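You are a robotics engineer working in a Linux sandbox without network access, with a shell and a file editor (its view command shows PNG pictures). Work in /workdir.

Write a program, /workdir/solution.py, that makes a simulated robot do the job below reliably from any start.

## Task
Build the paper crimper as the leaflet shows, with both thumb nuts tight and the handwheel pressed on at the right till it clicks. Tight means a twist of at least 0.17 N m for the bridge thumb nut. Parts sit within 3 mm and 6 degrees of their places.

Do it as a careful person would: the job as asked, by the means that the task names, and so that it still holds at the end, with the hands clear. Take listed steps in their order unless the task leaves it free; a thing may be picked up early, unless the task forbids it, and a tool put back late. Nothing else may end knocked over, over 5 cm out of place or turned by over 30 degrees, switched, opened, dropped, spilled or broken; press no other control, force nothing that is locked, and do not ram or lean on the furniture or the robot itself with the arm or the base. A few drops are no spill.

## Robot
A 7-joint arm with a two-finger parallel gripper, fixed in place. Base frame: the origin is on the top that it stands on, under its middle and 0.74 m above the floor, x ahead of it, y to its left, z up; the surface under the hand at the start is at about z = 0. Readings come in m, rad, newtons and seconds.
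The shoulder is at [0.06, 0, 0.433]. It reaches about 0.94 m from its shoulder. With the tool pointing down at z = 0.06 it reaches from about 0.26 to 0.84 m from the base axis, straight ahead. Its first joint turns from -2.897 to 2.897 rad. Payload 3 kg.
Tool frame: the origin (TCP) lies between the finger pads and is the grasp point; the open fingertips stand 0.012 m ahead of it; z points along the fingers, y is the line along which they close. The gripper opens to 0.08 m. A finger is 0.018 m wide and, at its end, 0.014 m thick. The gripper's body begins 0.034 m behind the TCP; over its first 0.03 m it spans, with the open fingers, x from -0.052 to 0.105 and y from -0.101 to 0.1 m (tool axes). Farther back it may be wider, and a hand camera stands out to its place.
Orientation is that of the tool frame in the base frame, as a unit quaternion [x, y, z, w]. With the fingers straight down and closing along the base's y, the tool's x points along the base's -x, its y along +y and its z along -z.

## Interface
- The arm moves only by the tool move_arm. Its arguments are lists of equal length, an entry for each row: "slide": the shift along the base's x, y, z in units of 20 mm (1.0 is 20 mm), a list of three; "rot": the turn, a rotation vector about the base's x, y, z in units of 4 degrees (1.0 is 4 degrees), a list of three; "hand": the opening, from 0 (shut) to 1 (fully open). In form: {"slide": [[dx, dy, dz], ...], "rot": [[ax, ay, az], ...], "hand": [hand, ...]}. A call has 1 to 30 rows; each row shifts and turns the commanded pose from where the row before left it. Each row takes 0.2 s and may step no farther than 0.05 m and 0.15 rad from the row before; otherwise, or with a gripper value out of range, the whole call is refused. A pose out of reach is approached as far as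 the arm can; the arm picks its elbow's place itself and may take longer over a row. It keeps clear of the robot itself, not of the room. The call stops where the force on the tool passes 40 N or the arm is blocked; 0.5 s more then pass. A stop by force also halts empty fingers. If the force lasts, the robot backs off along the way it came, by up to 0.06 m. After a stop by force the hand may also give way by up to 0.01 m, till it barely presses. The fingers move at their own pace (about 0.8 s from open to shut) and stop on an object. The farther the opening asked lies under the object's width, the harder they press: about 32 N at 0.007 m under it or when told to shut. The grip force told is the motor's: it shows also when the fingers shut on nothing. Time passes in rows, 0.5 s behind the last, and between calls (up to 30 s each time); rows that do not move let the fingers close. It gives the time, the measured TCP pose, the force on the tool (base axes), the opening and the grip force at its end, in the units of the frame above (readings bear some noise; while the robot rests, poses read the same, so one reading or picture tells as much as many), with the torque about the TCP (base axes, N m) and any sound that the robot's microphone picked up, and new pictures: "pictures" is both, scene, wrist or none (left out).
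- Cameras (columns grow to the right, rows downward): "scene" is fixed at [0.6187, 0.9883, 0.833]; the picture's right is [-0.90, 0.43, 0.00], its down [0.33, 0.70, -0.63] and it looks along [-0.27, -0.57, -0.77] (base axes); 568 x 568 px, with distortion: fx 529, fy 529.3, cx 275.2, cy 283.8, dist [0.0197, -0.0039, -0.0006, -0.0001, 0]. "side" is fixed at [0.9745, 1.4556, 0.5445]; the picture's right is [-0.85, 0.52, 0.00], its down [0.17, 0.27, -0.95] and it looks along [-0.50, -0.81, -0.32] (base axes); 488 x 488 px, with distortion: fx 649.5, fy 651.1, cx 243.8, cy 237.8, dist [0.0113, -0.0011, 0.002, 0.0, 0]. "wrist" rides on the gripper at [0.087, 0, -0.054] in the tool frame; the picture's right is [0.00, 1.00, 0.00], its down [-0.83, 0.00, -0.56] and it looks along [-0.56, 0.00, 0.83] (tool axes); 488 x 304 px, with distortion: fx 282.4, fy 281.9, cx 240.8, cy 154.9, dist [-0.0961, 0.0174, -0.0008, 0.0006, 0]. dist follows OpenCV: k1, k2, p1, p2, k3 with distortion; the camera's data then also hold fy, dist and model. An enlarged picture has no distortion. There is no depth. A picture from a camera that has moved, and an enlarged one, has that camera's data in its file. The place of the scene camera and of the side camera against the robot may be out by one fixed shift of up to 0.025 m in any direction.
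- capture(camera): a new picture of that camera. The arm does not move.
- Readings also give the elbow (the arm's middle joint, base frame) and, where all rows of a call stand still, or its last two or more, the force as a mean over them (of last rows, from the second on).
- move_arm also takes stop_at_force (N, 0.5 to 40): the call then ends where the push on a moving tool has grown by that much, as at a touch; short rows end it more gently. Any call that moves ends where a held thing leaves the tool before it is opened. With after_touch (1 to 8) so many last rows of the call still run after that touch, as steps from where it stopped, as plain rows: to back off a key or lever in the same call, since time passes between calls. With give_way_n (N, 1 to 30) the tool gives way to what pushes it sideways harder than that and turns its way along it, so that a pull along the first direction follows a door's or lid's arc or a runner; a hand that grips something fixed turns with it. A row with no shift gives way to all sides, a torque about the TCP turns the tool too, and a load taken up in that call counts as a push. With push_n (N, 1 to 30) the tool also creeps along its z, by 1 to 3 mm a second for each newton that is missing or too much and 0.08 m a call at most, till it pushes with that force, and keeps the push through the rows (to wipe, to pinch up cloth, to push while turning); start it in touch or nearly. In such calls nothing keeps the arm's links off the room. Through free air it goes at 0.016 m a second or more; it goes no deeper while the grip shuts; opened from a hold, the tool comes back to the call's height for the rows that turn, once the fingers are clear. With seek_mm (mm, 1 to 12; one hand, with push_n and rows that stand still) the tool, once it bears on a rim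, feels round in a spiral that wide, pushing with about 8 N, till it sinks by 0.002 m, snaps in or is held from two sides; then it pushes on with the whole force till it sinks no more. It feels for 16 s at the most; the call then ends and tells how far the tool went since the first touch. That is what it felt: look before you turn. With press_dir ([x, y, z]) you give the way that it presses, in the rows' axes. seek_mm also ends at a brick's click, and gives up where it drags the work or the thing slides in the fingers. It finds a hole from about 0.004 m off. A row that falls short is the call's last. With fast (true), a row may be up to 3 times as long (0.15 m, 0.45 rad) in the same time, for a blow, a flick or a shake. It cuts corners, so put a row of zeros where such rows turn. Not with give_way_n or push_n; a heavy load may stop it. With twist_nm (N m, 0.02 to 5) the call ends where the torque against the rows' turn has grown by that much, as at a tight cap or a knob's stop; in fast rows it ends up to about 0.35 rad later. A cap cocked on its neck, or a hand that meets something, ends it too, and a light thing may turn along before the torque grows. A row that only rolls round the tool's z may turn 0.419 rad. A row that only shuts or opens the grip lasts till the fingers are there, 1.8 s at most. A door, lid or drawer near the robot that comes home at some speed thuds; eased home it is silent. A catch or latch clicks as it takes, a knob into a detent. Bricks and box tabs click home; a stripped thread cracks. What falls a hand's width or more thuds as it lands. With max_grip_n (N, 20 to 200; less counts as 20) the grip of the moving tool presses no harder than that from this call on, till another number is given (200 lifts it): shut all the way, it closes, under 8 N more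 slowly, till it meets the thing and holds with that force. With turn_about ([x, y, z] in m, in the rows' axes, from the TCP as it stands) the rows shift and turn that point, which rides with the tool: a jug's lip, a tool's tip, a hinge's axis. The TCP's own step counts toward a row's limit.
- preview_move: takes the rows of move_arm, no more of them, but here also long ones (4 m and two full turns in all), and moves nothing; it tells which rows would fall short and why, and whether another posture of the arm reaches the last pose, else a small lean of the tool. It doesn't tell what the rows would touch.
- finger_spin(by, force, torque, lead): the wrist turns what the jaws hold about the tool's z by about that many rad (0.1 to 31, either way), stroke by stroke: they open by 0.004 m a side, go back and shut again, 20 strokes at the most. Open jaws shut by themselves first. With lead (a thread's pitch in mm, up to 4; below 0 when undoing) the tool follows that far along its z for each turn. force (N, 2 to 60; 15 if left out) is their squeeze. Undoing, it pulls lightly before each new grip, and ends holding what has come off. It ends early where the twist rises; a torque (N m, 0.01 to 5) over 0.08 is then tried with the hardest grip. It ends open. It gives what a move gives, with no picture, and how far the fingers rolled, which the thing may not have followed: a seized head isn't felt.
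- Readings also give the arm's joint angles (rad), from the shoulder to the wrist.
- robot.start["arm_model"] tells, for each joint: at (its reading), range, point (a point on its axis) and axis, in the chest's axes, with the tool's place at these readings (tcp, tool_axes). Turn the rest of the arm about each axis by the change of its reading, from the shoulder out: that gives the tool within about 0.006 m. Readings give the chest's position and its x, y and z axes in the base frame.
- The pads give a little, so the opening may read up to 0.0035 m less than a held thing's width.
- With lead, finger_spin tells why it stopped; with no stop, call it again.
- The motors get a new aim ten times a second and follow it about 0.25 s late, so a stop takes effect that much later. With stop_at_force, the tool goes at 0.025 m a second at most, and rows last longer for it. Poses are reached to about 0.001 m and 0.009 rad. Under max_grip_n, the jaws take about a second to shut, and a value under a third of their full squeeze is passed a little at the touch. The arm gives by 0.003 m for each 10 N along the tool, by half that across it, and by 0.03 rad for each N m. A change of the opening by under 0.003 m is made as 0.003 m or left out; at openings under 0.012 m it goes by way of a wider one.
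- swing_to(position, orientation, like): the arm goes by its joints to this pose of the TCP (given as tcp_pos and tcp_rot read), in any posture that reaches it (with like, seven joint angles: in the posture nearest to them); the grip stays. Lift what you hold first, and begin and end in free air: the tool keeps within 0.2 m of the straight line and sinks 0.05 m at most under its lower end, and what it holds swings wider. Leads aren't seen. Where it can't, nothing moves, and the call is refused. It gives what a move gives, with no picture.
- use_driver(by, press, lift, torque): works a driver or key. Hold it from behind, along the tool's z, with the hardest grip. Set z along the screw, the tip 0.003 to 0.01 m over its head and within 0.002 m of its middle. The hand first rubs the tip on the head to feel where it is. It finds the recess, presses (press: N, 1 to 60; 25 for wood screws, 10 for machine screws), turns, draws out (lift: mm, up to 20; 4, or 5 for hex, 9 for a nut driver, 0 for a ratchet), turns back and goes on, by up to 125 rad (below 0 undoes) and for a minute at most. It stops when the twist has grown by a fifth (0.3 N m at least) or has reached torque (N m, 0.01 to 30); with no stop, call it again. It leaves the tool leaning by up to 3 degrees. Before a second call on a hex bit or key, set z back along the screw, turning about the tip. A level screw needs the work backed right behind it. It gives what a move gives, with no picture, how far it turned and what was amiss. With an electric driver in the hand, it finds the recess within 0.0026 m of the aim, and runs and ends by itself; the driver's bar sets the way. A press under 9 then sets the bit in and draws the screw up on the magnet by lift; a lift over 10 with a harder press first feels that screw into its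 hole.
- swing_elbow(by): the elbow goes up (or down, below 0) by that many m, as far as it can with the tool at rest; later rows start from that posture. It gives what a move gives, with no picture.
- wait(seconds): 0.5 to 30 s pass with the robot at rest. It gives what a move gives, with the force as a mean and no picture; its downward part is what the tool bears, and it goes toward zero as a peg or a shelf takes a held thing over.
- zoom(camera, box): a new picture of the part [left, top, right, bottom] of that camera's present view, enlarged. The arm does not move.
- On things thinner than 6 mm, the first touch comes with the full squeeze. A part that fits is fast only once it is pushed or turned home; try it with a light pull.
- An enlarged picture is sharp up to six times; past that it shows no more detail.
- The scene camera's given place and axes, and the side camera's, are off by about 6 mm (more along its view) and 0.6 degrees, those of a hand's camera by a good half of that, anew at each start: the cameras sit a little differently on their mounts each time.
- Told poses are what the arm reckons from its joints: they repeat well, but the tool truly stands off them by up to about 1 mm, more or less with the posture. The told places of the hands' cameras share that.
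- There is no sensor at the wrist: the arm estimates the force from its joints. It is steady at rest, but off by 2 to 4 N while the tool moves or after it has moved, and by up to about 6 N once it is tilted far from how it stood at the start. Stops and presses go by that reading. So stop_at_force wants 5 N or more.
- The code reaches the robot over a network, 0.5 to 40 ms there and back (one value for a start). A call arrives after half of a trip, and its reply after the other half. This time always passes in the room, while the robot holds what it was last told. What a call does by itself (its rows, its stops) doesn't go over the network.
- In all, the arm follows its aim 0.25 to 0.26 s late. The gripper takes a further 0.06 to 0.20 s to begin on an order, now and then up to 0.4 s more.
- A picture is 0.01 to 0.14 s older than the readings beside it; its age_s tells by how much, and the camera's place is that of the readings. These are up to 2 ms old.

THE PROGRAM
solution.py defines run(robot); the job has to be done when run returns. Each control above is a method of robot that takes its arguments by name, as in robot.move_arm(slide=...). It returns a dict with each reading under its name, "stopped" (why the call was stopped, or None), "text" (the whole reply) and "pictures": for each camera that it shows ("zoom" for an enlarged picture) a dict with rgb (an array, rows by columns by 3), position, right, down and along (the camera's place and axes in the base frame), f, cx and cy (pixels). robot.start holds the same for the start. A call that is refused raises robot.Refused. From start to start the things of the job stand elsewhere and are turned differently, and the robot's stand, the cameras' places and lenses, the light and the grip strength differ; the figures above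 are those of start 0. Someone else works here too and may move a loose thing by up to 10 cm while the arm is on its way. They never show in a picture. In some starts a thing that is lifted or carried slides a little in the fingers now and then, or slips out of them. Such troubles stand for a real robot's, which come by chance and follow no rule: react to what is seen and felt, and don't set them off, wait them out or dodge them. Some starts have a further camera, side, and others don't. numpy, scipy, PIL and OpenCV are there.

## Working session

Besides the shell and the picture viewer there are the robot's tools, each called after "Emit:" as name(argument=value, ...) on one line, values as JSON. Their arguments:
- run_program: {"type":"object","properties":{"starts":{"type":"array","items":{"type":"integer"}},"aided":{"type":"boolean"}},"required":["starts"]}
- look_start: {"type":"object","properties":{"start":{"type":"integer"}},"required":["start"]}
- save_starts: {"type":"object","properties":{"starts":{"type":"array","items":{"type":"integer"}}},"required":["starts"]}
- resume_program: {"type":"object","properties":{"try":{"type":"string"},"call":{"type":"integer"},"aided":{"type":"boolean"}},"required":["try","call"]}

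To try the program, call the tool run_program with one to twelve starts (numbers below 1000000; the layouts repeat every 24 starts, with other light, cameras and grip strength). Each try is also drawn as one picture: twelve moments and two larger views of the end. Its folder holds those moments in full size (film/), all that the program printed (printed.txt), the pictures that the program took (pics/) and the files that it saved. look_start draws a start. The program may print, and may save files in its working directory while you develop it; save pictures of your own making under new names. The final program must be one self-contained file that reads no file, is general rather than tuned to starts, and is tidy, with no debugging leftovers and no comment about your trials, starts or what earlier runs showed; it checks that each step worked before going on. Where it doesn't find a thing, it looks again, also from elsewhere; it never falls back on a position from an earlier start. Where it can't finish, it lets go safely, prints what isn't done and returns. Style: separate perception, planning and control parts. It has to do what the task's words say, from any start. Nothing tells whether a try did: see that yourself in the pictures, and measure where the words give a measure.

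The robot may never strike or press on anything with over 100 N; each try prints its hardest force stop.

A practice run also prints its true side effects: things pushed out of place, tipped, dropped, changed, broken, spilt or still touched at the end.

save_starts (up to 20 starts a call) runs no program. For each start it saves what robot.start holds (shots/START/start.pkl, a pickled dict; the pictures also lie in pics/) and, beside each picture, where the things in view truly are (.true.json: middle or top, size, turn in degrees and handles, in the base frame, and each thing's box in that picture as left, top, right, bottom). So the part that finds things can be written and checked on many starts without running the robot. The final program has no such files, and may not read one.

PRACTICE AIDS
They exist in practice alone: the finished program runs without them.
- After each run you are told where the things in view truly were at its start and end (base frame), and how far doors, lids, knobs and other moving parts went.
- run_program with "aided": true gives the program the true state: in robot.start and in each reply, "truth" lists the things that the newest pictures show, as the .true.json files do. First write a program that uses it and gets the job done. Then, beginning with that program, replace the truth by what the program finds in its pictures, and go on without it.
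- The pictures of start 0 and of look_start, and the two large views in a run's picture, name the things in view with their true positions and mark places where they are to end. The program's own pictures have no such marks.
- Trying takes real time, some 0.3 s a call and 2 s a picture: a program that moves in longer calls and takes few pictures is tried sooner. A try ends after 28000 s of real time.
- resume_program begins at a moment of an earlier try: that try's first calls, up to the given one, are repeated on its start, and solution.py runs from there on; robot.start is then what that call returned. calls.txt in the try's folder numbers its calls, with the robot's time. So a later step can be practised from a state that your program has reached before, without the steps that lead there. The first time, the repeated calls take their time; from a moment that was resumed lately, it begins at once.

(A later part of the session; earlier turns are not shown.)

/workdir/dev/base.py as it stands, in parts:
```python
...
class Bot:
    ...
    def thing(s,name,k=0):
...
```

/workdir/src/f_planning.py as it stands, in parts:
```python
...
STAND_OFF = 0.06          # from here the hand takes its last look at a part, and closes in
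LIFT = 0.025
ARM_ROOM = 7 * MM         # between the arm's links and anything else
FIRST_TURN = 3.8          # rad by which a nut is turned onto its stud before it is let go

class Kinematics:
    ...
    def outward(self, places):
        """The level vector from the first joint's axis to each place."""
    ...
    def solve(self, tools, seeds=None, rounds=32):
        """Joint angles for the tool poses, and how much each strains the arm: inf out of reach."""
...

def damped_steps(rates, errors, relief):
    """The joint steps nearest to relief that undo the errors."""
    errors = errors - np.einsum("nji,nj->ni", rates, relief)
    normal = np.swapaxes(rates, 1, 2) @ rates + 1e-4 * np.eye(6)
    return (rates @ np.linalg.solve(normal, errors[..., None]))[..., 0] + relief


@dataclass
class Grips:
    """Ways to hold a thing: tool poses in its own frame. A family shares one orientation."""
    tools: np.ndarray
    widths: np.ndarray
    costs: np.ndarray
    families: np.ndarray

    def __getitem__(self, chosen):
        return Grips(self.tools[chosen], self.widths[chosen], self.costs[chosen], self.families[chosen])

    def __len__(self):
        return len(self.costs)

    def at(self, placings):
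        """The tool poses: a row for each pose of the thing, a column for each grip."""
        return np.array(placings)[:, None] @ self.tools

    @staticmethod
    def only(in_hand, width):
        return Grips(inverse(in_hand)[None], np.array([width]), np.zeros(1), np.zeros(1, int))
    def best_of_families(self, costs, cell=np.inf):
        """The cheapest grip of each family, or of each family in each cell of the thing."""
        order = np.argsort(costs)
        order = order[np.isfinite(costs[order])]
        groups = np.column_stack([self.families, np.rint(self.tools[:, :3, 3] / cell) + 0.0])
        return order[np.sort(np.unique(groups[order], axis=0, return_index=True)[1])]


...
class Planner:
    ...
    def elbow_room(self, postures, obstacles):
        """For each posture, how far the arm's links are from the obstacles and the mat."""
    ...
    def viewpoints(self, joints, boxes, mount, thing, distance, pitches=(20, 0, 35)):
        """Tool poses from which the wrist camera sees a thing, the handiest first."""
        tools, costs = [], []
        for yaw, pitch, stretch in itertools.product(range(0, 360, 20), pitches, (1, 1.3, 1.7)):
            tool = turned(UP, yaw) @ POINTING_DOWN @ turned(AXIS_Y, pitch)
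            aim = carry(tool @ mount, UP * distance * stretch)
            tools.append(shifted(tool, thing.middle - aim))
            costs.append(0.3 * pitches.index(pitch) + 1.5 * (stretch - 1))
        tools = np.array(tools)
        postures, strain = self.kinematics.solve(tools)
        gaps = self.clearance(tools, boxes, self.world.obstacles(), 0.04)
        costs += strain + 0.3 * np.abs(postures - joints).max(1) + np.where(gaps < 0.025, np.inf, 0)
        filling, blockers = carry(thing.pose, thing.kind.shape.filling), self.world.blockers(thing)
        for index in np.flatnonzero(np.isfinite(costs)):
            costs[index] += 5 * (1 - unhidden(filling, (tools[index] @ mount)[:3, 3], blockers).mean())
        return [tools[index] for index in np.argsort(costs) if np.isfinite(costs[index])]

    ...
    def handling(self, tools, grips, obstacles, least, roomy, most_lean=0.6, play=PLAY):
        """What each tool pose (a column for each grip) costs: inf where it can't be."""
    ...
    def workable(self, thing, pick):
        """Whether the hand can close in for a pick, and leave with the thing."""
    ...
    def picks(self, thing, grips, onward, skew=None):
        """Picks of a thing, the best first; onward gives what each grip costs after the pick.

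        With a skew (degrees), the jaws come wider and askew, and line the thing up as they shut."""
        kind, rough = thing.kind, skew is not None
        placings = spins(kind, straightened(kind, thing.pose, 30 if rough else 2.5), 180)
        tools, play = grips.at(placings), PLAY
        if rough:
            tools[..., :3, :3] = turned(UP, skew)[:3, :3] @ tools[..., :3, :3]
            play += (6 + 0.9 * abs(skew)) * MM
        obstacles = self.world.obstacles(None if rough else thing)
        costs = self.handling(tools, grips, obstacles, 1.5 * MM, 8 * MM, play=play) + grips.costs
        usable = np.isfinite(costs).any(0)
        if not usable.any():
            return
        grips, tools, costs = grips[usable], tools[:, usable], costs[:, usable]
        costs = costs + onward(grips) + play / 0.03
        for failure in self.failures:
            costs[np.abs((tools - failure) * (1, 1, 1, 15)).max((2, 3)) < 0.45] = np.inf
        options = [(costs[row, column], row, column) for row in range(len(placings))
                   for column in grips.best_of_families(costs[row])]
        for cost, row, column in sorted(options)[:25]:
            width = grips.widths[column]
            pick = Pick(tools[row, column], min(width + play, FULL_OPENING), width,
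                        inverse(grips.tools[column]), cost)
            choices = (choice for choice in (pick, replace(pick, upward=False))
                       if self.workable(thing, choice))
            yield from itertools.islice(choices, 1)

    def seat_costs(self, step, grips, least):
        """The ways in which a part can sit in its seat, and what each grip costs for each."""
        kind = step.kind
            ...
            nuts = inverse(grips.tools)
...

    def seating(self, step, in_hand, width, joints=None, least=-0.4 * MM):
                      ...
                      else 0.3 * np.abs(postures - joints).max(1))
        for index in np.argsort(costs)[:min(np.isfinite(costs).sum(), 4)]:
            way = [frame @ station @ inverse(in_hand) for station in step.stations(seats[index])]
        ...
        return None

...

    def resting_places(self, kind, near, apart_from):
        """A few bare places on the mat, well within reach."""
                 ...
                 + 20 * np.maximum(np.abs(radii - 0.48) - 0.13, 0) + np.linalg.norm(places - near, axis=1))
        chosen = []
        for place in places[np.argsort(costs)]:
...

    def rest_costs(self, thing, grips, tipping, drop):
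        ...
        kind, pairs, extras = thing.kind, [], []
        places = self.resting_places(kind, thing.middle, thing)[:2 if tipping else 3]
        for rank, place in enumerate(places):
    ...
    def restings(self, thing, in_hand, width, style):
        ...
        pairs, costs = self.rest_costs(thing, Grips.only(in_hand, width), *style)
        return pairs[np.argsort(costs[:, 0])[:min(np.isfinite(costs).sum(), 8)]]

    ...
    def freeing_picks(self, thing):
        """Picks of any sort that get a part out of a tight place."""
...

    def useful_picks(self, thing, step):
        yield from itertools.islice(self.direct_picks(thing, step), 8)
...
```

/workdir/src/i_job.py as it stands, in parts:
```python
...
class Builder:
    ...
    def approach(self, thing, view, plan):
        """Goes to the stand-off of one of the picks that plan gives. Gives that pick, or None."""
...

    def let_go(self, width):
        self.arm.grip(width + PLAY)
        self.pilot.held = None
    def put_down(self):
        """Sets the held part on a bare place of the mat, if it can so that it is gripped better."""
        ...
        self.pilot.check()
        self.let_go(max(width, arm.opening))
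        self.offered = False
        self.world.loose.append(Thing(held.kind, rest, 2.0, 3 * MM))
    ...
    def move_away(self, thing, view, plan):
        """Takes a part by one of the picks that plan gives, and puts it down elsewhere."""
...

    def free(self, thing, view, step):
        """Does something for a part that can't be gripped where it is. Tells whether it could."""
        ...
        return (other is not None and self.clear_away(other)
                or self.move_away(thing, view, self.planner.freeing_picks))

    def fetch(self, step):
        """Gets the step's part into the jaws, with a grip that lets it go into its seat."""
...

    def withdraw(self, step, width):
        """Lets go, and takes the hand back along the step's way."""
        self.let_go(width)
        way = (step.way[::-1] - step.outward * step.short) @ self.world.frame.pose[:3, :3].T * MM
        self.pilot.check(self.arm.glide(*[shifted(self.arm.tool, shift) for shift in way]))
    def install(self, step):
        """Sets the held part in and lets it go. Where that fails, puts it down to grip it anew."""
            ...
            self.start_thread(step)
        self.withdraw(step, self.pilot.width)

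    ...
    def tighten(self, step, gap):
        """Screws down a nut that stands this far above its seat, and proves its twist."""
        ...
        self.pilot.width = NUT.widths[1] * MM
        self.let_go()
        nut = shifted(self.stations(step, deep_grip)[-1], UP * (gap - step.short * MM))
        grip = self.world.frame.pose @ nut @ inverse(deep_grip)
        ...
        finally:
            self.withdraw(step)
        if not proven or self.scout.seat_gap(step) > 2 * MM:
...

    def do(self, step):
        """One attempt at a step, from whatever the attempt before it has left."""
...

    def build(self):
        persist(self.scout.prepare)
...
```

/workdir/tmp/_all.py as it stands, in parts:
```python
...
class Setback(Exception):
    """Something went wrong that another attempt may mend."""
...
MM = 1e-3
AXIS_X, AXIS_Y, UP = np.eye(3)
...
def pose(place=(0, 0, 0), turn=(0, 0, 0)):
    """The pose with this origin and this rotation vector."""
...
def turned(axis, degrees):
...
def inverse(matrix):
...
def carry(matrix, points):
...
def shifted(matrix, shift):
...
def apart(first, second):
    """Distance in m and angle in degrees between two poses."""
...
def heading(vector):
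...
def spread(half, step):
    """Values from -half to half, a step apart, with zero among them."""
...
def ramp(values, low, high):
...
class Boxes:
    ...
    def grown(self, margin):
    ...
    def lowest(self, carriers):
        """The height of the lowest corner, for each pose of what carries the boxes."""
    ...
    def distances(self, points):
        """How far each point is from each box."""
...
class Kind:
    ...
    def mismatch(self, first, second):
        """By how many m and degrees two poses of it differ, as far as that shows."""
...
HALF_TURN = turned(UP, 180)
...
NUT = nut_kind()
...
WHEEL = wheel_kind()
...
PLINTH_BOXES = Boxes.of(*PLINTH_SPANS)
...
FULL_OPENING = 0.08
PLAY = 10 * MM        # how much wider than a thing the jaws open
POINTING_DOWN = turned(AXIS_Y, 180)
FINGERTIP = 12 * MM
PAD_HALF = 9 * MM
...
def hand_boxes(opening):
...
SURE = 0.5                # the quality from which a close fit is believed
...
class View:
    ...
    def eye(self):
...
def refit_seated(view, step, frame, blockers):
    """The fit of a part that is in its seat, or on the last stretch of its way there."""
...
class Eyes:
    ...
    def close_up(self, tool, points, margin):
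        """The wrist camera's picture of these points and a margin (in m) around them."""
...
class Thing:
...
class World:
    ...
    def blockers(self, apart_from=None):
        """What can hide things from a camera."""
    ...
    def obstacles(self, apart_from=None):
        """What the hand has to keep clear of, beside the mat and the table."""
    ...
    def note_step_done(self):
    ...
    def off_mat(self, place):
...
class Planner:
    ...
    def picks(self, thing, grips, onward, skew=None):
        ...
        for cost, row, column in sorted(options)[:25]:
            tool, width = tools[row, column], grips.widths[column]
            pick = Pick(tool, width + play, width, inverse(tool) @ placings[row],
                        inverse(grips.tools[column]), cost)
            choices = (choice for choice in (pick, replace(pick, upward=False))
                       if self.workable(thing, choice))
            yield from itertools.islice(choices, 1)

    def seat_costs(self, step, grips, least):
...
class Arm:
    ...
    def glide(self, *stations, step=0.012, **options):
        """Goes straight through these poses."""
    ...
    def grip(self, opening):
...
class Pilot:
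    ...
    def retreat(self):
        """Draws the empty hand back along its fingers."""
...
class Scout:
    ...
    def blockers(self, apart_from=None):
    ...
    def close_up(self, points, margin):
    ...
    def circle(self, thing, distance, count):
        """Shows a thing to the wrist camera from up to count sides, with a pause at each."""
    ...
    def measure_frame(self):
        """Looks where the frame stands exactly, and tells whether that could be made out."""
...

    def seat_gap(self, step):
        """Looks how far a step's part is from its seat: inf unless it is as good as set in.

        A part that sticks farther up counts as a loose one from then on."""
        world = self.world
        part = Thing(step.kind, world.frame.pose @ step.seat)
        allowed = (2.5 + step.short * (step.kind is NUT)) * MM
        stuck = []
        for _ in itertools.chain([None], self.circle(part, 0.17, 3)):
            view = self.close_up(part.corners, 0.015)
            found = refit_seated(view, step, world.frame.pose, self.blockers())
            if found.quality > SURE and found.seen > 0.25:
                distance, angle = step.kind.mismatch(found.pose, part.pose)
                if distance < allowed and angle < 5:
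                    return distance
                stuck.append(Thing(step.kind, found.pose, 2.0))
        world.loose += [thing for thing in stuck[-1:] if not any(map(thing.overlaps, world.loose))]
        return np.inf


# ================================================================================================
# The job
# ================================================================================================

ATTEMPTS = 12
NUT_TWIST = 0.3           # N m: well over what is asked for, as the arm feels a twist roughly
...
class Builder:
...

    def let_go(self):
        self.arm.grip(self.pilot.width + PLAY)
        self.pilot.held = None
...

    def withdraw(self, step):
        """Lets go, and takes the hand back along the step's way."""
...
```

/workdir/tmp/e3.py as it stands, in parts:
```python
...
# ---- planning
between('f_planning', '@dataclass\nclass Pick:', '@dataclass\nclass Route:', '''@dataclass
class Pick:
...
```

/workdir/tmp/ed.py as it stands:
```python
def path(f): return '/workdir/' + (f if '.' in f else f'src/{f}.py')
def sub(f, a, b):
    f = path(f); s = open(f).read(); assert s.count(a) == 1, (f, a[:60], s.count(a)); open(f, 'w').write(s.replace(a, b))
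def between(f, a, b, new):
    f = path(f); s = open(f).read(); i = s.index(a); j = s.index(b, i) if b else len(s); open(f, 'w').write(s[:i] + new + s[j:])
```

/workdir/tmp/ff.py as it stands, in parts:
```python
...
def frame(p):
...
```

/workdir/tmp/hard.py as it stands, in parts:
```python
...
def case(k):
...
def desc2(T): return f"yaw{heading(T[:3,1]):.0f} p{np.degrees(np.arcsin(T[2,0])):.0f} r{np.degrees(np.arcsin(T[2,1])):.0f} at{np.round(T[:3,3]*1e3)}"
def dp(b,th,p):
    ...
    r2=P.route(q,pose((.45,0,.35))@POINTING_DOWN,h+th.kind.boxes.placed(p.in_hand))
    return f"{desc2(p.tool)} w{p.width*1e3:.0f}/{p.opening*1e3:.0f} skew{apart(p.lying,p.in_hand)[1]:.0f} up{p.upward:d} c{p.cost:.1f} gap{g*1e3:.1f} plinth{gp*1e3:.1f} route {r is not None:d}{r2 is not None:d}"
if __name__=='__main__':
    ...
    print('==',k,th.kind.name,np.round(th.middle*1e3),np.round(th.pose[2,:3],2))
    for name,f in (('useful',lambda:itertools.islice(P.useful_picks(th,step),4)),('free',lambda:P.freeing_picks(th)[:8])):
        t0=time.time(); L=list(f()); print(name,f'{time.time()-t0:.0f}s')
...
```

```bash
cd /workdir/tmp; cat > e.py <<'EOF'
from ed import *
sub('i_job','''    def let_go(self, width):
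        self.arm.grip(width + PLAY)''','''    def let_go(self):
        self.arm.grip(self.pilot.width + PLAY)''')
sub('i_job','''        self.let_go(max(width, arm.opening))
''','''        self.pilot.width = max(width, arm.opening)
        self.let_go()
''')
sub('i_job','''        self.let_go(width)
        way = (step''','''        self.let_go()
        way = (step''')
sub('i_job','def withdraw(self, step, width):','def withdraw(self, step):')
sub('i_job','self.withdraw(step, self.pilot.width)','self.withdraw(step)')
between('i_job','    def do(self, step):','    def build(self):','''    def seat_gap(self, step):
        """How far the step's part is from its seat. The wheel is home once it has clicked."""
        if step.kind is WHEEL and "snap" in self.arm.heard:
            return 0.0
        return self.scout.seat_gap(step)

    def do(self, step):
        """One attempt at a step, from whatever the attempt before it has left."""
        if self.pilot.held is not None:
            self.put_down()
        gap = self.seat_gap(step) if self.offered else np.inf
        if gap == np.inf:
            self.offered = False
            self.fetch(step)
            self.install(step)
            gap = self.seat_gap(step)
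        if gap == np.inf:
            self.offered, self.world.stray = False, self.world.frame.middle
            raise Setback(f"the {step.kind.name} isn't in its seat")
        if step.kind is NUT:
            self.tighten(step, gap)
        self.offered, self.arm.heard = False, ""
        self.world.note_step_done()

''')
between('h_scout','    def seat_gap(self, step):',None,'''    def seat_gap(self, step):
        """Looks how far a step's part is from its seat: inf unless it is as good as set in.

        A part that sticks farther out counts as a loose one from then on."""
        world, kind, stuck = self.world, step.kind, []
        allowed = {NUT: 2.5 + step.short, WHEEL: 0}.get(kind, 2.5) * MM
        part = Thing(kind, world.frame.pose @ step.seat)
        for _ in itertools.chain([None], self.circle(part, 0.17, 3)):
            view = self.close_up(part.corners, 0.015)
            found = refit_seated(view, step, world.frame.pose, self.blockers())
            if found.quality > SURE and found.seen > 0.25:
                distance, angle = kind.mismatch(found.pose, world.frame.pose @ step.seat)
                if distance < allowed and angle < 5:
                    return distance
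                stuck.append(Thing(kind, found.pose, 2.0))
            self.measure_frame()
        world.loose += [thing for thing in stuck[-1:] if not any(map(thing.overlaps, world.loose))]
        return np.inf

''')
EOF
python e.py; cd ..; ./dt 41 18 200 | sed -n '/===== 10/,$p' | head -70
```

```text
#375 t902 do ===== 10 handwheel
  #377 [131] loose handwheel q0.73 (s0.58 c0.97 v1.00 e113) d-2.5 5.4 -0.0 -0.0 0.0 -0.5 at [426.  152.3  30.8] up[-0. -0.  1.]
  #377 [132] loose handwheel q0.73 (s0.58 c0.97 v1.00 e113) d0.0 -0.0 0.0 0.2 0.1 -0.0 at [426.  152.3  30.8] up[-0. -0.  1.]
  #377 [133] loose handwheel q0.38 (s0.23 c0.75 v1.00 e68) d3.1 2.0 10.8 -36.7 -5.6 -153.3 at [430.8 154.3  29.5] up[-0.9  0.   0.4]
  #377 [134] loose handwheel q0.43 (s0.33 c0.74 v1.00 e68) d2.9 2.7 5.3 -5.3 21.9 8.9 at [427.3 152.9  24.3] up[ 0.9 -0.   0.5]
  #377 [135] loose handwheel q0.65 (s0.52 c0.95 v1.00 e87) d0.0 -0.0 -0.0 0.0 -0.0 -0.0 at [433.  156.3  30.8] up[ 0. -0.  1.]
  #377 ID15 handwheel q0.73 up[-0. -0.  1.] hd30 
  #382 [136] loose handwheel q0.74 (s0.60 c0.97 v1.00 e247) d-0.1 -0.2 0.5 0.0 0.0 -0.1 at [426.  152.2  31.3] up[-0.  0.  1.]
  #382 [137] loose handwheel q0.64 (s0.50 c0.96 v1.00 e213) d-0.0 -0.0 -0.0 -0.0 0.0 0.0 at [432.9 156.1  31.3] up[ 0. -0.  1.]
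#382 t915 take handwheel p-29 r15 w50 [0. 6.] c1.8
  #392 [138] frame frame q0.72 (s0.74 c0.71 v0.81 e459) d-0.1 1.0 0.3 -0.0 -0.1 -0.3
  #393 [139] held handwheel q0.73 (s0.69 c1.00 v0.61 e77) d-0.2 -0.6 -0.3 -0.0 0.0 -0.0
  #395 [140] held handwheel q0.75 (s0.67 c1.00 v0.61 e69) d0.0 0.1 0.0 -0.0 -0.0 0.0
  #396 [141] frame frame q0.89 (s0.83 c0.94 v0.23 e116) d1.4 -1.7 0.1 0.1 -0.0 0.4
  #398 [142] held handwheel q0.77 (s0.71 c1.00 v0.61 e72) d0.0 -0.2 0.1 -0.1 -0.1 0.1
  #399 [143] frame frame q0.89 (s0.83 c0.94 v0.22 e110) d0.3 -0.3 -0.1 0.1 -0.0 -0.0
#400 t950 enter 
  #403 move_arm {} z0.0614 f[3.0, -1.1, -2.2] w0.0491  None heard: snap
  #407 [144] seated handwheel q0.47 (s0.27 c0.97 v1.00 e55) d-0.7 0.0 0.3 0.2 -0.3 -0.2
  #410 [145] seated handwheel q0.46 (s0.29 c0.95 v1.00 e68) d-0.4 0.0 0.0 -0.1 -0.7 0.4
  #412 [146] seated handwheel q0.44 (s0.33 c0.92 v1.00 e74) d-0.1 0.1 0.0 -0.2 -1.2 0.1
  #414 [147] seated handwheel q0.42 (s0.27 c0.93 v1.00 e52) d-0.4 0.4 0.1 0.0 -0.2 0.0
Setback: the handwheel isn't in its seat.
#414 t969 do ===== 10 handwheel
#414 t969 survey 
  #424 [148] loose handwheel q0.21 (s0.18 c0.64 v0.92 e36) d-0.1 0.7 -2.4 -0.4 -1.9 -1.7 at [663.1  66.6  30.8] up[0. 0. 1.]
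  #424 [149] loose handwheel q0.56 (s0.49 c0.86 v1.00 e62) d-0.5 -0.8 4.5 -2.2 2.4 -0.3 at [676.9  79.1  39.7] up[0. 0. 1.]
  #424 [150] loose handwheel q0.22 (s0.22 c0.66 v0.59 e41) d0.3 3.4 8.8 27.4 -24.8 95.0 at [659.7  85.   28.3] up[-0.9  0.   0.5]
  #424 [151] loose handwheel q0.16 (s0.20 c0.51 v0.64 e29) d7.2 5.8 4.0 28.9 5.5 -176.6 at [659.5  78.8  21. ] up[0.9 0.  0.4]
  #424 [152] loose handwheel q0.58 (s0.40 c0.98 v0.97 e68) d0.4 0.2 6.9 -1.3 -1.6 -0.2 at [671.6  84.9  46.9] up[-0. -0.  1.]
  #424 ID16 handwheel q0.58 up[-0. -0.  1.] hd-44 
  #428 [153] loose handwheel q0.62 (s0.46 c0.98 v1.00 e168) d-1.9 -3.1 7.8 -1.9 3.9 0.1 at [669.7  81.8  54.8] up[-0.  -0.1  1. ]
  #428 [154] loose handwheel q0.61 (s0.50 c0.93 v1.00 e208) d0.3 -0.7 1.7 -2.2 -0.2 -0.6 at [675.7  75.6  56.2] up[0.  0.1 1. ]
  #433 [155] loose handwheel q0.61 (s0.52 c0.91 v0.88 e99) d-1.1 0.4 0.3 -2.2 6.4 -0.5 at [674.6  75.9  56.5] up[0.1 0.2 1. ]
  #433 [156] loose handwheel q0.76 (s0.67 c0.98 v0.87 e140) d0.9 -0.7 -0.5 -5.8 1.4 0.8 at [669.9  80.9  56.4] up[-0.  -0.3  1. ]
  #438 [157] loose handwheel q0.79 (s0.70 c0.99 v1.00 e238) d0.2 0.2 -0.3 -0.5 0.6 0.0 at [670.1  81.2  56.2] up[-0.  -0.3  1. ]
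  #438 [158] loose handwheel q0.62 (s0.51 c0.93 v1.00 e217) d-0.0 0.0 -0.0 -0.0 0.1 0.0 at [675.7  75.6  56.2] up[0.  0.3 1. ]
#438 t1011 take handwheel p-40 r-0 w50 [0. 3.] c1.6
  #445 move_arm {} z0.1742 f[-0.6, -1.7, -0.2] w0.0485  None heard: pop
  #448 [159] frame frame q0.66 (s0.68 c0.69 v0.93 e476) d3.3 -1.5 0.2 -0.0 -0.0 -0.2
  #449 [160] held handwheel q0.43 (s0.41 c0.79 v0.75 e52) d3.7 0.2 4.9 0.1 -31.6 -0.1
#449 t1027 put_down 
  #450 [161] held handwheel q0.46 (s0.43 c0.81 v0.73 e57) d0.0 0.2 0.0 -0.0 0.0 0.1
  #454 [162] held handwheel q0.46 (s0.40 c0.83 v0.65 e53) d3.6 0.2 -5.3 -0.1 24.1 -0.1
Setback: the handwheel needs another grip.
#457 t1048 do ===== 10 handwheel
  #460 [163] loose handwheel q0.38 (s0.23 c0.98 v1.00 e40) d-8.6 -3.0 -1.1 -12.0 19.2 3.8 at [526.5 -31.9  29.7] up[0.4 0.  0.9]
  #460 [164] loose handwheel q0.50 (s0.23 c0.99 v1.00 e44) d-6.7 -0.9 -1.5 -6.5 30.3 -0.4 at [523.9 -35.3  29. ] up[0.7 0.  0.8]
  #460 [165] loose handwheel q0.68 (s0.49 c1.00 v1.00 e116) d-0.9 -1.1 5.7 3.4 1.8 -1.5 at [522.9 -34.6  25.6] up[-1.  0.  0.]
  #460 [166] loose handwheel q0.78 (s0.64 c1.00 v1.00 e112) d-0.1 0.0 0.3 0.5 0.8 3.3 at [522.8 -34.7  18. ] up[ 1. -0. -0.]
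  #460 [167] loose handwheel q0.67 (s0.48 c1.00 v1.00 e113) d0.0 -0.0 -0.2 -1.3 -0.8 1.1 at [522.8 -34.7  25.8] up[-1.  0. -0.]
  #460 ID17 handwheel q0.78 up[ 1. -0. -0.] hd139 
  #464 [168] loose handwheel q0.77 (s0.66 c0.91 v1.00 e238) d0.0 0.1 0.1 0.0 -0.0 1.0 at [522.8 -34.6  18.1] up[ 1.  0. -0.]
  #464 [169] loose handwheel q0.66 (s0.50 c0.90 v1.00 e232) d-0.0 -0.0 0.1 0.6 -0.3 -0.1 at [522.8 -34.6  26.2] up[-1. -0. -0.]
#464 t1056 take handwheel p50 r0 w50 [0. 4.] c1.9
  #473 [170] frame frame q0.72 (s0.77 c0.69 v0.93 e514) d0.2 -0.4 0.1 -0.0 -0.0 0.0
  #474 [171] held handwheel q0.78 (s0.72 c1.00 v0.57 e79) d-0.1 -0.2 -0.2 -0.1 0.1 -0.0
  #476 [172] held handwheel q0.78 (s0.73 c1.00 v0.56 e72) d-0.2 -0.5 -0.3 0.0 0.2 -0.1
  #477 [173] frame frame q0.89 (s0.82 c0.98 v0.33 e147) d1.6 -1.2 -0.3 0.1 0.0 0.1
  #479 [174] held handwheel q0.76 (s0.71 c1.00 v0.55 e69) d-0.0 -0.1 -0.0 -0.0 0.1 -0.0
  #480 [175] frame frame q0.87 (s0.80 c0.97 v0.32 e146) d0.0 0.1 0.2 0.0 0.0 0.1
#481 t1090 enter 
  #484 move_arm {} z0.0586 f[1.0, -5.0, -3.1] w0.0487  None heard: snap
  #488 [176] seated handwheel q0.50 (s0.31 c0.96 v1.00 e72) d-0.5 -0.4 0.3 0.2 -0.5 -0.3
  #490 [177] seated handwheel q0.43 (s0.32 c0.93 v1.00 e65) d-0.1 -0.3 -0.0 0.1 -1.2 -0.5
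  #492 [178] seated handwheel q0.46 (s0.28 c0.96 v1.00 e62) d-0.2 -0.4 0.0 -0.0 -0.9 0.1
  #494 [179] seated handwheel q0.39 (s0.24 c0.93 v1.00 e51) d-0.4 0.2 0.1 0.1 -0.4 -0.3
Setback: the handwheel isn't in its seat.
#494 t1110 do ===== 10 handwheel
#494 t1110 survey 
```

```bash
cd /workdir/tmp; cat > e.py <<'EOF'
from ed import *
between('f_planning','@dataclass\nclass Pick:','@dataclass\nclass Route:','''@dataclass
class Pick:
    """A way for the hand to come to a thing, and to leave with it."""
    tool: np.ndarray
    opening: float            # of the jaws as they come
    width: float              # of the thing between them once they are shut
    in_hand: np.ndarray       # the thing in the tool frame
    leaving: list             # shifts from the tool's pose
    cost: float

    @property
    def stand_off(self):
        return self.tool @ pose((0, 0, -STAND_OFF))

    @property
    def way_out(self):
        return [shifted(self.tool, shift) for shift in self.leaving]


''')
between('f_planning','            width = grips.widths[column]\n','    def seat_costs(','''            tool, width = tools[row, column], grips.widths[column]
            choices = [Pick(tool, min(width + play, FULL_OPENING), width,
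                            inverse(grips.tools[column]), leaving, cost)
                       for leaving in ([UP * LIFT], UP * 5 * MM - np.outer((0, STAND_OFF), tool[:3, 2]))]
            yield from itertools.islice((pick for pick in choices if self.workable(thing, pick)), 1)

''')
sub('f_planning','''    def useful_picks(self''','''    def rakings(self, thing):
        """Ways to push a part into the open with the sides of the shut fingers, the best first."""
        place = self.resting_places(thing.kind, thing.middle, thing)[:1]
        picks = []
        for aim, veer, lean, depth, side in itertools.product(
                place, spread(60, 15), range(0, 51, 10), (4 * MM, 12 * MM), (np.eye(4), HALF_TURN)):
            course = turned(UP, heading(aim - thing.middle) + veer)
            facing = pose(thing.middle) @ course @ turned(AXIS_Y, lean)
            corners = carry(inverse(facing), thing.corners)
            back, _, height = corners[(corners @ (1, 0, -0.05)).argmin()]
            behind = (back - PAD_HALF - MM, 0, height + FINGERTIP - depth)
            tool = facing @ pose(behind) @ POINTING_DOWN @ side
            picks.append(Pick(tool, 0, 0, inverse(tool) @ thing.pose, [course[:3, 0] * RAKE_STROKE],
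                              abs(veer) / 60 - 100 * back - 60 * depth))
        tools, costs = np.array([pick.tool for pick in picks]), np.array([pick.cost for pick in picks])
        grips = Grips(tools, np.zeros(len(picks)), costs, np.arange(len(picks)))
        costs += self.handling(tools[None], grips, self.world.obstacles(thing), 1.5 * MM, 0.02, play=0)[0]
        return [picks[index] for index in cheapest(costs, 30) if self.workable(thing, picks[index])]

    def useful_picks(self''')
sub('f_planning','''def damped_steps(''','''def cheapest(costs, count=None):
    """The numbers of the options that can be had, the cheapest first."""
    return np.argsort(costs)[:np.isfinite(costs).sum()][:count]


def damped_steps(''')
sub('f_planning','''        order = np.argsort(costs)
        order = order[np.isfinite(costs[order])]
''','''        order = cheapest(costs)
''')
sub('f_planning','''[tools[index] for index in np.argsort(costs) if np.isfinite(costs[index])]''','''[tools[index] for index in cheapest(costs)]''')
sub('f_planning','''for index in np.argsort(costs)[:min(np.isfinite(costs).sum(), 4)]:''','''for index in cheapest(costs, 4):''')
sub('f_planning','''pairs[np.argsort(costs[:, 0])[:min(np.isfinite(costs).sum(), 8)]]''','''pairs[cheapest(costs[:, 0], 8)]''')
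sub('f_planning','''LIFT = 0.025
''','''LIFT = 0.025
RAKE_STROKE = 0.04
''')
sub('i_job','''    def free(self''','''    def rake(self, thing, view):
        """Pushes a part into the open with the shut fingers. Tells whether there was a way to."""
        arm, pick = self.arm, self.approach(thing, view, self.planner.rakings)
        if pick is None:
            return False
        self.world.stray = thing.middle
        arm.grip(0)
        arm.glide(pick.tool, step=3 * MM, stop_at_force=8)
        arm.glide(shifted(arm.tool, pick.leaving[-1]), step=2 * MM, give_way_n=8)
        self.pilot.retreat()
        arm.grip(FULL_OPENING)
        return True

    def free(self''')
sub('i_job','''                or self.move_away(thing, view, self.planner.freeing_picks))''','''                or self.move_away(thing, view, self.planner.freeing_picks)
                or self.rake(thing, view))''')
sub('tmp/hard.py',''' skew{apart(p.lying,p.in_hand)[1]:.0f} up{p.upward:d}''',''' skew{apart(inverse(p.tool)@th.pose,p.in_hand)[1]:.0f} out{np.round(p.leaving[-1]*1e3)}''')
sub('tmp/hard.py','''('free',lambda:P.freeing_picks(th)[:8]))''','''('free',lambda:P.freeing_picks(th)[:8]),('rake',lambda:P.rakings(th)[:10]))''')
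EOF
python e.py; (python hard.py 9 21 > h1.txt 2>&1 &  python hard.py 12 17 > h2.txt 2>&1; wait); cat h1.txt h2.txt
```

```text
== 9 silver drive roller [169. -28.  24.] [-0.  0.  1.]
useful 1s
free 1s
rake 0s
== 21 black pressure block [199. -79.   8.] [-0. -0.  1.]
useful 0s
free 1s
    yaw20 p50 r0 at[194. -89.  17.] w16/73 skew45 out[ 16. -43.  44.] c6.7 gap3.7 plinth3.7 route 11
rake 0s
== 12 gold top roller [197. 172.  24.] [0. 0. 1.]
useful 1s
free 3s
    yaw149 p40 r0 at[197. 199.  25.] w28/71 skew30 out[ 0.  0. 25.] c4.2 gap16.0 plinth16.0 route 10
    yaw-31 p-30 r-0 at[197. 199.  31.] w28/71 skew30 out[ 0.  0. 25.] c4.3 gap8.7 plinth8.7 route 11
    yaw149 p30 r0 at[197. 199.  31.] w28/71 skew30 out[ 0.  0. 25.] c4.3 gap8.7 plinth8.7 route 11
    yaw164 p40 r0 at[197. 199.  25.] w28/57 skew15 out[11. 37. 51.] c4.4 gap3.8 plinth3.8 route 11
    yaw-46 p-30 r-0 at[197. 174.  27.] w28/80 skew45 out[ 0.  0. 25.] c4.4 gap3.1 plinth3.1 route 11
    yaw134 p30 r0 at[197. 174.  27.] w28/80 skew45 out[ 0.  0. 25.] c4.4 gap3.1 plinth3.1 route 11
    yaw134 p20 r0 at[197. 183.  27.] w28/80 skew45 out[ 0.  0. 25.] c4.7 gap2.1 plinth2.1 route 10
    yaw149 p50 r0 at[197. 204.  24.] w28/71 skew30 out[ 0.  0. 25.] c4.9 gap20.0 plinth26.7 route 10
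rake 0s
    yaw89 p40 r0 at[179. 172.  40.] w0/0 skew0 out[40. -0.  0.] c1.2 gap20.0 plinth30.0 route 11
    yaw-91 p-40 r-0 at[179. 172.  40.] w0/0 skew0 out[40. -0.  0.] c1.2 gap19.8 plinth19.8 route 11
    yaw89 p50 r0 at[183. 172.  43.] w0/0 skew0 out[40. -0.  0.] c1.2 gap20.0 plinth30.0 route 11
    yaw89 p30 r0 at[176. 172.  36.] w0/0 skew0 out[40. -0.  0.] c1.2 gap20.0 plinth22.7 route 11
    yaw-91 p-40 r-0 at[184. 172.  46.] w0/0 skew0 out[40. -0.  0.] c1.7 gap20.0 plinth26.9 route 11
    yaw89 p40 r0 at[184. 172.  46.] w0/0 skew0 out[40. -0.  0.] c1.7 gap20.0 plinth30.0 route 11
    yaw89 p50 r0 at[189. 172.  48.] w0/0 skew0 out[40. -0.  0.] c1.6 gap20.0 plinth30.0 route 11
    yaw89 p30 r0 at[180. 172.  43.] w0/0 skew0 out[40. -0.  0.] c1.7 gap20.0 plinth26.7 route 11
    yaw104 p50 r0 at[173. 166.  43.] w0/0 skew0 out[39. 10.  0.] c2.1 gap20.0 plinth20.6 route 11
    yaw-91 p-30 r-0 at[180. 172.  43.] w0/0 skew0 out[40. -0.  0.] c1.7 gap11.2 plinth11.2 route 11
== 17 black pressure block [157. 310.  10.] [-0.29 -0.18  0.94]
useful 0s
free 5s
    yaw132 p20 r-0 at[159. 313.  23.] w16/46 skew25 out[ 0.  0. 25.] c2.6 gap9.5 plinth30.0 route 11
    yaw117 p10 r-0 at[158. 311.  21.] w16/59 skew36 out[ 0.  0. 25.] c2.8 gap9.2 plinth30.0 route 11
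    yaw-48 p-20 r0 at[159. 313.  23.] w16/46 skew25 out[ 0.  0. 25.] c3.0 gap9.5 plinth30.0 route 11
    yaw117 p20 r-0 at[159. 313.  23.] w16/59 skew36 out[ 0.  0. 25.] c3.1 gap20.0 plinth30.0 route 11
    yaw-63 p-10 r0 at[158. 311.  21.] w16/59 skew36 out[ 0.  0. 25.] c3.2 gap19.4 plinth30.0 route 11
    yaw132 p10 r-0 at[158. 311.  21.] w16/46 skew25 out[ 0.  0. 25.] c3.2 gap2.1 plinth20.6 route 11
    yaw132 p30 r-0 at[161. 316.  22.] w16/46 skew25 out[ 0.  0. 25.] c3.3 gap15.7 plinth30.0 route 11
    yaw-63 p-20 r0 at[159. 313.  23.] w16/59 skew36 out[ 0.  0. 25.] c3.5 gap20.0 plinth30.0 route 11
rake 0s
    yaw102 p50 r0 at[134. 305.  21.] w0/0 skew0 out[39.  8.  0.] c0.8 gap15.5 plinth16.0 route 11
    yaw102 p40 r0 at[132. 304.  19.] w0/0 skew0 out[39.  8.  0.] c1.0 gap10.3 plinth10.3 route 11
    yaw102 p50 r0 at[140. 306.  26.] w0/0 skew0 out[39.  8.  0.] c1.3 gap20.0 plinth20.7 route 11
    yaw117 p30 r0 at[133. 298.  18.] w0/0 skew0 out[36. 18.  0.] c1.5 gap9.1 plinth22.7 route 11
    yaw-63 p-30 r-0 at[133. 298.  18.] w0/0 skew0 out[36. 18.  0.] c1.5 gap9.1 plinth22.7 route 11
    yaw117 p30 r0 at[137. 299.  25.] w0/0 skew0 out[36. 18.  0.] c1.9 gap15.7 plinth24.7 route 11
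    yaw-63 p-30 r-0 at[137. 299.  25.] w0/0 skew0 out[36. 18.  0.] c1.9 gap15.7 plinth24.7 route 11
    yaw102 p30 r0 at[131. 304.  18.] w0/0 skew0 out[39.  8.  0.] c1.2 gap3.0 plinth3.0 route 11
    yaw-78 p-30 r-0 at[131. 304.  18.] w0/0 skew0 out[39.  8.  0.] c1.2 gap3.0 plinth3.0 route 11
    yaw102 p40 r0 at[137. 306.  25.] w0/0 skew0 out[39.  8.  0.] c1.5 gap11.6 plinth11.6 route 11
```

```bash
cd /workdir/tmp; cat > rk.py <<'EOF'
from hard import *
b,W,P,step,th=case(int(sys.argv[1]))
print(th.middle, heading(th.pose[:3,0]), P.resting_places(th.kind, th.middle, th))
for t in W.loose: print(t.kind.name, np.round(t.middle*1e3), t.doubt)
for bearing in map(float,sys.argv[2:]):
  for lean in range(0,71,10):
    for depth in (2*MM,4*MM):
      for si,side in enumerate((np.eye(4),HALF_TURN)):
        course = turned(UP, bearing)
        facing = pose(th.middle) @ course @ turned(AXIS_Y, lean)
        corners = carry(inverse(facing), th.corners)
        back, _, height = corners[(corners @ (1, 0, -0.05)).argmin()]
        tool = facing @ pose((back - PAD_HALF - MM, 0, height + FINGERTIP - depth)) @ POINTING_DOWN @ side
        h=hand_boxes(0); q,s=P.kinematics.solve(tool[None])
        print(bearing,lean,depth,si,desc2(tool),'plinth %.1f all %.1f low %.1f strain %.1f elbow %.0f'%(h.gap(tool[None],PLINTH_BOXES,.03)[0]*1e3,h.gap(tool[None],W.obstacles(th),.03)[0]*1e3,h.lowest(tool[None])[0]*1e3,s[0],P.elbow_room(q,W.obstacles(th))[0]*1e3))
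EOF
python rk.py 9 0
```

```text
[ 0.16944123 -0.0275039   0.0237193 ] 90.46655130407223 [array([ 0.26004727, -0.44583691,  0.        ]), array([ 0.38326677, -0.32900817,  0.        ]), array([ 0.40157681, -0.07687975,  0.        ])]
silver bridge [ 363. -451.   15.] 0.003
silver drive roller [169. -28.  24.] 0.0
gold top roller [ 172. -477.   20.] 0.003
feed plate [ 403. -195.   18.] 0.003
handwheel [360.  22.  32.] 0.003
thumb nut [302.  28.  12.] 0.003
thumb nut [ 292. -531.   12.] 0.003
white bearing block [ 187. -138.   20.] 0.003
white bearing block [ 442. -376.   20.] 0.003
black pressure block [360. 112.  13.] 0.003
black pressure block [ 300. -577.   13.] 0.003
0.0 0 0.002 0 yaw90 p-0 r0 at[145. -28.  34.] plinth -61.5 all -61.5 low 21.7 strain inf elbow -34
0.0 0 0.002 1 yaw-90 p0 r0 at[145. -28.  34.] plinth -31.6 all -31.6 low 21.7 strain inf elbow -34
0.0 0 0.004 0 yaw90 p-0 r0 at[145. -28.  32.] plinth -61.5 all -61.5 low 19.7 strain inf elbow -34
0.0 0 0.004 1 yaw-90 p0 r0 at[145. -28.  32.] plinth -31.6 all -31.6 low 19.7 strain inf elbow -34
0.0 10 0.002 0 yaw90 p10 r0 at[148. -28.  39.] plinth -61.5 all -61.5 low 25.5 strain inf elbow -48
0.0 10 0.002 1 yaw-90 p-10 r-0 at[148. -28.  39.] plinth -20.1 all -20.1 low 25.5 strain inf elbow -48
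0.0 10 0.004 0 yaw90 p10 r0 at[147. -28.  37.] plinth -61.5 all -61.5 low 23.5 strain inf elbow -48
0.0 10 0.004 1 yaw-90 p-10 r-0 at[147. -28.  37.] plinth -20.5 all -20.5 low 23.5 strain inf elbow -48
0.0 20 0.002 0 yaw90 p20 r0 at[151. -28.  43.] plinth -56.5 all -56.5 low 29.0 strain 3.0 elbow -38
0.0 20 0.002 1 yaw-90 p-20 r-0 at[151. -28.  43.] plinth -7.8 all -7.8 low 29.0 strain 3.0 elbow -38
0.0 20 0.004 0 yaw90 p20 r0 at[151. -28.  42.] plinth -57.1 all -57.1 low 27.2 strain 3.0 elbow -37
0.0 20 0.004 1 yaw-90 p-20 r-0 at[151. -28.  42.] plinth -8.5 all -8.5 low 27.2 strain 3.0 elbow -37
0.0 30 0.002 0 yaw90 p30 r0 at[154. -28.  44.] plinth -34.8 all -34.8 low 29.3 strain 2.1 elbow -21
0.0 30 0.002 1 yaw-90 p-30 r-0 at[154. -28.  44.] plinth -0.2 all -0.2 low 29.3 strain 2.1 elbow -21
0.0 30 0.004 0 yaw90 p30 r0 at[153. -28.  43.] plinth -35.8 all -35.8 low 27.6 strain 2.0 elbow -22
0.0 30 0.004 1 yaw-90 p-30 r-0 at[153. -28.  43.] plinth -2.2 all -2.2 low 27.6 strain 2.0 elbow -22
0.0 40 0.002 0 yaw90 p40 r0 at[158. -28.  48.] plinth -11.8 all -11.8 low 32.5 strain 1.5 elbow 29
0.0 40 0.002 1 yaw-90 p-40 r-0 at[158. -28.  48.] plinth 9.5 all 9.5 low 20.3 strain 1.5 elbow 29
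0.0 40 0.004 0 yaw90 p40 r0 at[157. -28.  46.] plinth -13.1 all -13.1 low 31.0 strain 1.5 elbow 28
0.0 40 0.004 1 yaw-90 p-40 r-0 at[157. -28.  46.] plinth 9.5 all 9.5 low 18.8 strain 1.5 elbow 28
0.0 50 0.002 0 yaw90 p50 r0 at[164. -28.  50.] plinth 11.3 all 11.3 low 35.1 strain 0.7 elbow 71
0.0 50 0.002 1 yaw-90 p-50 r-0 at[164. -28.  50.] plinth 13.2 all 13.2 low 4.7 strain 0.7 elbow 71
0.0 50 0.004 0 yaw90 p50 r0 at[162. -28.  48.] plinth 9.8 all 9.8 low 33.8 strain 0.7 elbow 69
0.0 50 0.004 1 yaw-90 p-50 r-0 at[162. -28.  48.] plinth 12.7 all 12.7 low 3.4 strain 0.7 elbow 69
0.0 60 0.002 0 yaw90 p60 r0 at[166. -28.  49.] plinth 15.2 all 11.0 low 28.2 strain 0.2 elbow 106
0.0 60 0.002 1 yaw-90 p-60 r-0 at[166. -28.  49.] plinth 15.2 all 11.0 low -14.1 strain 0.2 elbow 106
0.0 60 0.004 0 yaw90 p60 r0 at[164. -28.  48.] plinth 15.2 all 9.6 low 27.2 strain 0.2 elbow 104
0.0 60 0.004 1 yaw-90 p-60 r-0 at[164. -28.  48.] plinth 15.2 all 9.6 low -15.1 strain 0.2 elbow 104
0.0 70 0.002 0 yaw90 p70 r0 at[172. -28.  50.] plinth 15.5 all -0.4 low 17.4 strain 0.0 elbow 80
0.0 70 0.002 1 yaw-90 p-70 r-0 at[172. -28.  50.] plinth 15.5 all -0.4 low -32.9 strain 0.0 elbow 80
0.0 70 0.004 0 yaw90 p70 r0 at[170. -28.  49.] plinth 15.5 all -1.0 low 16.7 strain 0.0 elbow 79
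0.0 70 0.004 1 yaw-90 p-70 r-0 at[170. -28.  49.] plinth 15.5 all -1.0 low -33.6 strain 0.0 elbow 79
```

```bash
cd /workdir; ls runs | grep -E "03[5-9]|040"; ls runs/040*; cat runs/040*/dev.txt | cut -c1-220
```

```text
035_start9
036_start9
037_start9
038_start9
039_start9
040_start9
calls.txt
dev.txt
film
film.png
fits.pkl
ids.pkl
log.pkl
pics
printed.txt
solution.py
sw.pkl
resumed x
True
touch tcp [ 0.156 -0.036  0.045] f [ 1.9 -0.6 -0.7] None [([0.17, -0.028, 0.024], -11.0, 90)]
drag0 tcp [ 0.196 -0.037  0.052] f [ 2.  -1.8 -0.2] None [([0.273, -0.027, 0.02], -180.0, 90)]
drag1 tcp [ 0.236 -0.037  0.052] f [ 2.1 -0.7 -0.1] None [([0.273, -0.027, 0.02], -180.0, 90)]
up tcp [ 0.262 -0.037  0.083] f [ 2.8 -1.8 -1. ] None [([0.273, -0.027, 0.02], -180.0, 90)]
wait tcp [ 0.262 -0.037  0.083] f [ 2.8 -1.8 -1. ] None [([0.273, -0.027, 0.02], -180.0, 90)]
calls 15 sim 99.0 cpu 1 wall 21
```

```bash
cd /workdir/tmp; cat > e.py <<'EOF'
from ed import *
between('f_planning','    def resting_places(','        chosen = []','''    def crowding(self, thing, places):
        """How hard a part would be to grip at each place: for things near it, and for the reach."""
        tall, size = self.world.obstacles(thing).grown(UP * 0.04), thing.kind.shape.radius
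        radii = np.linalg.norm(self.kinematics.outward(places), axis=1)
        return (3 * ramp(tall.distances(places).min(1), size + 0.06, size)
                + 20 * np.maximum(np.abs(radii - 0.48) - 0.13, 0))

    def resting_places(self, thing):
        """A few bare places on the mat, well within reach."""
        bare, size = self.world.bare, thing.kind.shape.radius
        places = np.column_stack([bare[:, :2], np.full(len(bare), 0.02)])
        costs = (3 * ramp(bare[:, 2], size + 0.025, size - 0.015) + self.crowding(thing, places)
                 + np.linalg.norm(places - thing.middle, axis=1))
''')
sub('f_planning','self.resting_places(kind, thing.middle, thing)[:2','self.resting_places(thing)[:2')
between('f_planning','    def rakings(','    def useful_picks(','''    def rakings(self, thing):
        """Ways to push a part into the open with the sides of the shut fingers, the best first."""
        courses = [turned(UP, heading(thing.pose[:3, 0]) + veer) for veer in range(0, 360, 15)]
        places = np.array([thing.middle + 2 * RAKE_STROKE * course[:3, 0] for course in courses]
                          + [thing.middle])
        costs = self.crowding(thing, places) + [40 * max(self.world.off_mat(place) + 0.03, 0)
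                                                for place in places]
        picks = []
        for number, lean, depth, side in itertools.product(
                np.flatnonzero(costs < costs[-1]), range(0, 61, 10), (4, 12), (np.eye(4), HALF_TURN)):
            facing = pose(thing.middle) @ courses[number] @ turned(AXIS_Y, lean)
            corners = carry(inverse(facing), thing.corners)
            back, _, height = corners[(corners @ (1, 0, -0.05)).argmin()]
            behind = (back - PAD_HALF - MM, 0, height + FINGERTIP - depth * MM)
            tool = facing @ pose(behind) @ POINTING_DOWN @ side
            picks.append(Pick(tool, 0, 0, inverse(tool) @ thing.pose,
                              [RAKE_STROKE * courses[number][:3, 0]],
                              costs[number] - 100 * back - depth / 16))
        if not picks:
            return []
        tools, costs = np.array([pick.tool for pick in picks]), np.array([pick.cost for pick in picks])
        grips = Grips(tools, np.zeros(len(picks)), costs, np.arange(len(picks)))
        costs += self.handling(tools[None], grips, self.world.obstacles(thing), 1.5 * MM, 0.02, play=0)[0]
        return [picks[index] for index in cheapest(costs, 30) if self.workable(thing, picks[index])]

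''')
sub('tmp/hard.py',"for name,f in (('useful'","for name,f in [x for x in (('useful'")
sub('tmp/hard.py',"P.rakings(th)[:10]))","P.rakings(th)[:10])) if x[0] in os.environ.get('W','useful free rake')]")
EOF
python e.py; W=rake python hard.py 9 21 12 17
```

```text
== 9 silver drive roller [169. -28.  24.] [-0.  0.  1.]
rake 0s
    yaw90 p60 r0 at[158. -28.  44.] w0/0 skew0 out[40.  0.  0.] c6.8 gap5.4 plinth14.2 route 11
    yaw90 p50 r0 at[156. -28.  43.] w0/0 skew0 out[40.  0.  0.] c6.8 gap3.8 plinth3.8 route 11
    yaw90 p60 r0 at[164. -28.  48.] w0/0 skew0 out[40.  0.  0.] c7.3 gap10.5 plinth15.2 route 11
    yaw90 p50 r0 at[162. -28.  48.] w0/0 skew0 out[40.  0.  0.] c7.3 gap10.0 plinth10.0 route 11
    yaw-90 p-40 r-0 at[157. -28.  46.] w0/0 skew0 out[40.  0.  0.] c7.3 gap9.5 plinth9.5 route 11
    yaw-90 p-40 r-0 at[152. -28.  40.] w0/0 skew0 out[40.  0.  0.] c6.8 gap1.7 plinth1.7 route 11
== 21 black pressure block [199. -79.   8.] [-0. -0.  1.]
rake 0s
== 12 gold top roller [197. 172.  24.] [0. 0. 1.]
rake 1s
    yaw104 p50 r0 at[174. 166.  43.] w0/0 skew0 out[39. 10.  0.] c4.5 gap20.0 plinth20.9 route 11
    yaw104 p60 r0 at[175. 166.  44.] w0/0 skew0 out[39. 10.  0.] c4.4 gap20.0 plinth21.8 route 11
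    yaw-91 p-40 r-0 at[179. 172.  40.] w0/0 skew0 out[40. -1.  0.] c4.9 gap20.0 plinth20.0 route 11
    yaw89 p40 r0 at[179. 172.  40.] w0/0 skew0 out[40. -1.  0.] c4.9 gap20.0 plinth30.0 route 11
    yaw89 p50 r0 at[183. 172.  43.] w0/0 skew0 out[40. -1.  0.] c4.9 gap20.0 plinth30.0 route 11
    yaw104 p50 r0 at[179. 167.  48.] w0/0 skew0 out[39. 10.  0.] c5.0 gap20.0 plinth23.0 route 11
    yaw104 p40 r0 at[170. 165.  40.] w0/0 skew0 out[39. 10.  0.] c4.7 gap12.1 plinth12.1 route 11
    yaw-76 p-40 r-0 at[170. 165.  40.] w0/0 skew0 out[39. 10.  0.] c4.7 gap10.6 plinth10.6 route 11
    yaw-76 p-40 r-0 at[175. 166.  46.] w0/0 skew0 out[39. 10.  0.] c5.2 gap17.3 plinth17.3 route 11
    yaw104 p40 r0 at[175. 166.  46.] w0/0 skew0 out[39. 10.  0.] c5.2 gap17.3 plinth17.3 route 11
== 17 black pressure block [157. 310.  10.] [-0.29 -0.18  0.94]
rake 0s
    yaw100 p50 r0 at[134. 305.  21.] w0/0 skew0 out[39.  7.  0.] c0.9 gap14.4 plinth14.4 route 11
    yaw100 p40 r0 at[132. 305.  19.] w0/0 skew0 out[39.  7.  0.] c1.1 gap8.5 plinth8.5 route 11
    yaw100 p50 r0 at[140. 307.  26.] w0/0 skew0 out[39.  7.  0.] c1.4 gap18.2 plinth18.2 route 11
    yaw100 p40 r0 at[137. 306.  25.] w0/0 skew0 out[39.  7.  0.] c1.6 gap9.1 plinth9.1 route 11
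    yaw115 p30 r0 at[133. 298.  18.] w0/0 skew0 out[36. 17.  0.] c2.3 gap10.1 plinth20.7 route 11
    yaw-65 p-30 r-0 at[133. 298.  18.] w0/0 skew0 out[36. 17.  0.] c2.3 gap10.1 plinth20.7 route 11
    yaw115 p30 r0 at[137. 300.  25.] w0/0 skew0 out[36. 17.  0.] c2.8 gap16.7 plinth22.3 route 11
    yaw-65 p-30 r-0 at[137. 300.  25.] w0/0 skew0 out[36. 17.  0.] c2.8 gap16.7 plinth22.3 route 11
    yaw-65 p-20 r-0 at[135. 299.  24.] w0/0 skew0 out[36. 17.  0.] c2.9 gap9.6 plinth14.1 route 11
    yaw-65 p-20 r-0 at[132. 298.  16.] w0/0 skew0 out[36. 17.  0.] c2.4 gap3.7 plinth12.1 route 11
```

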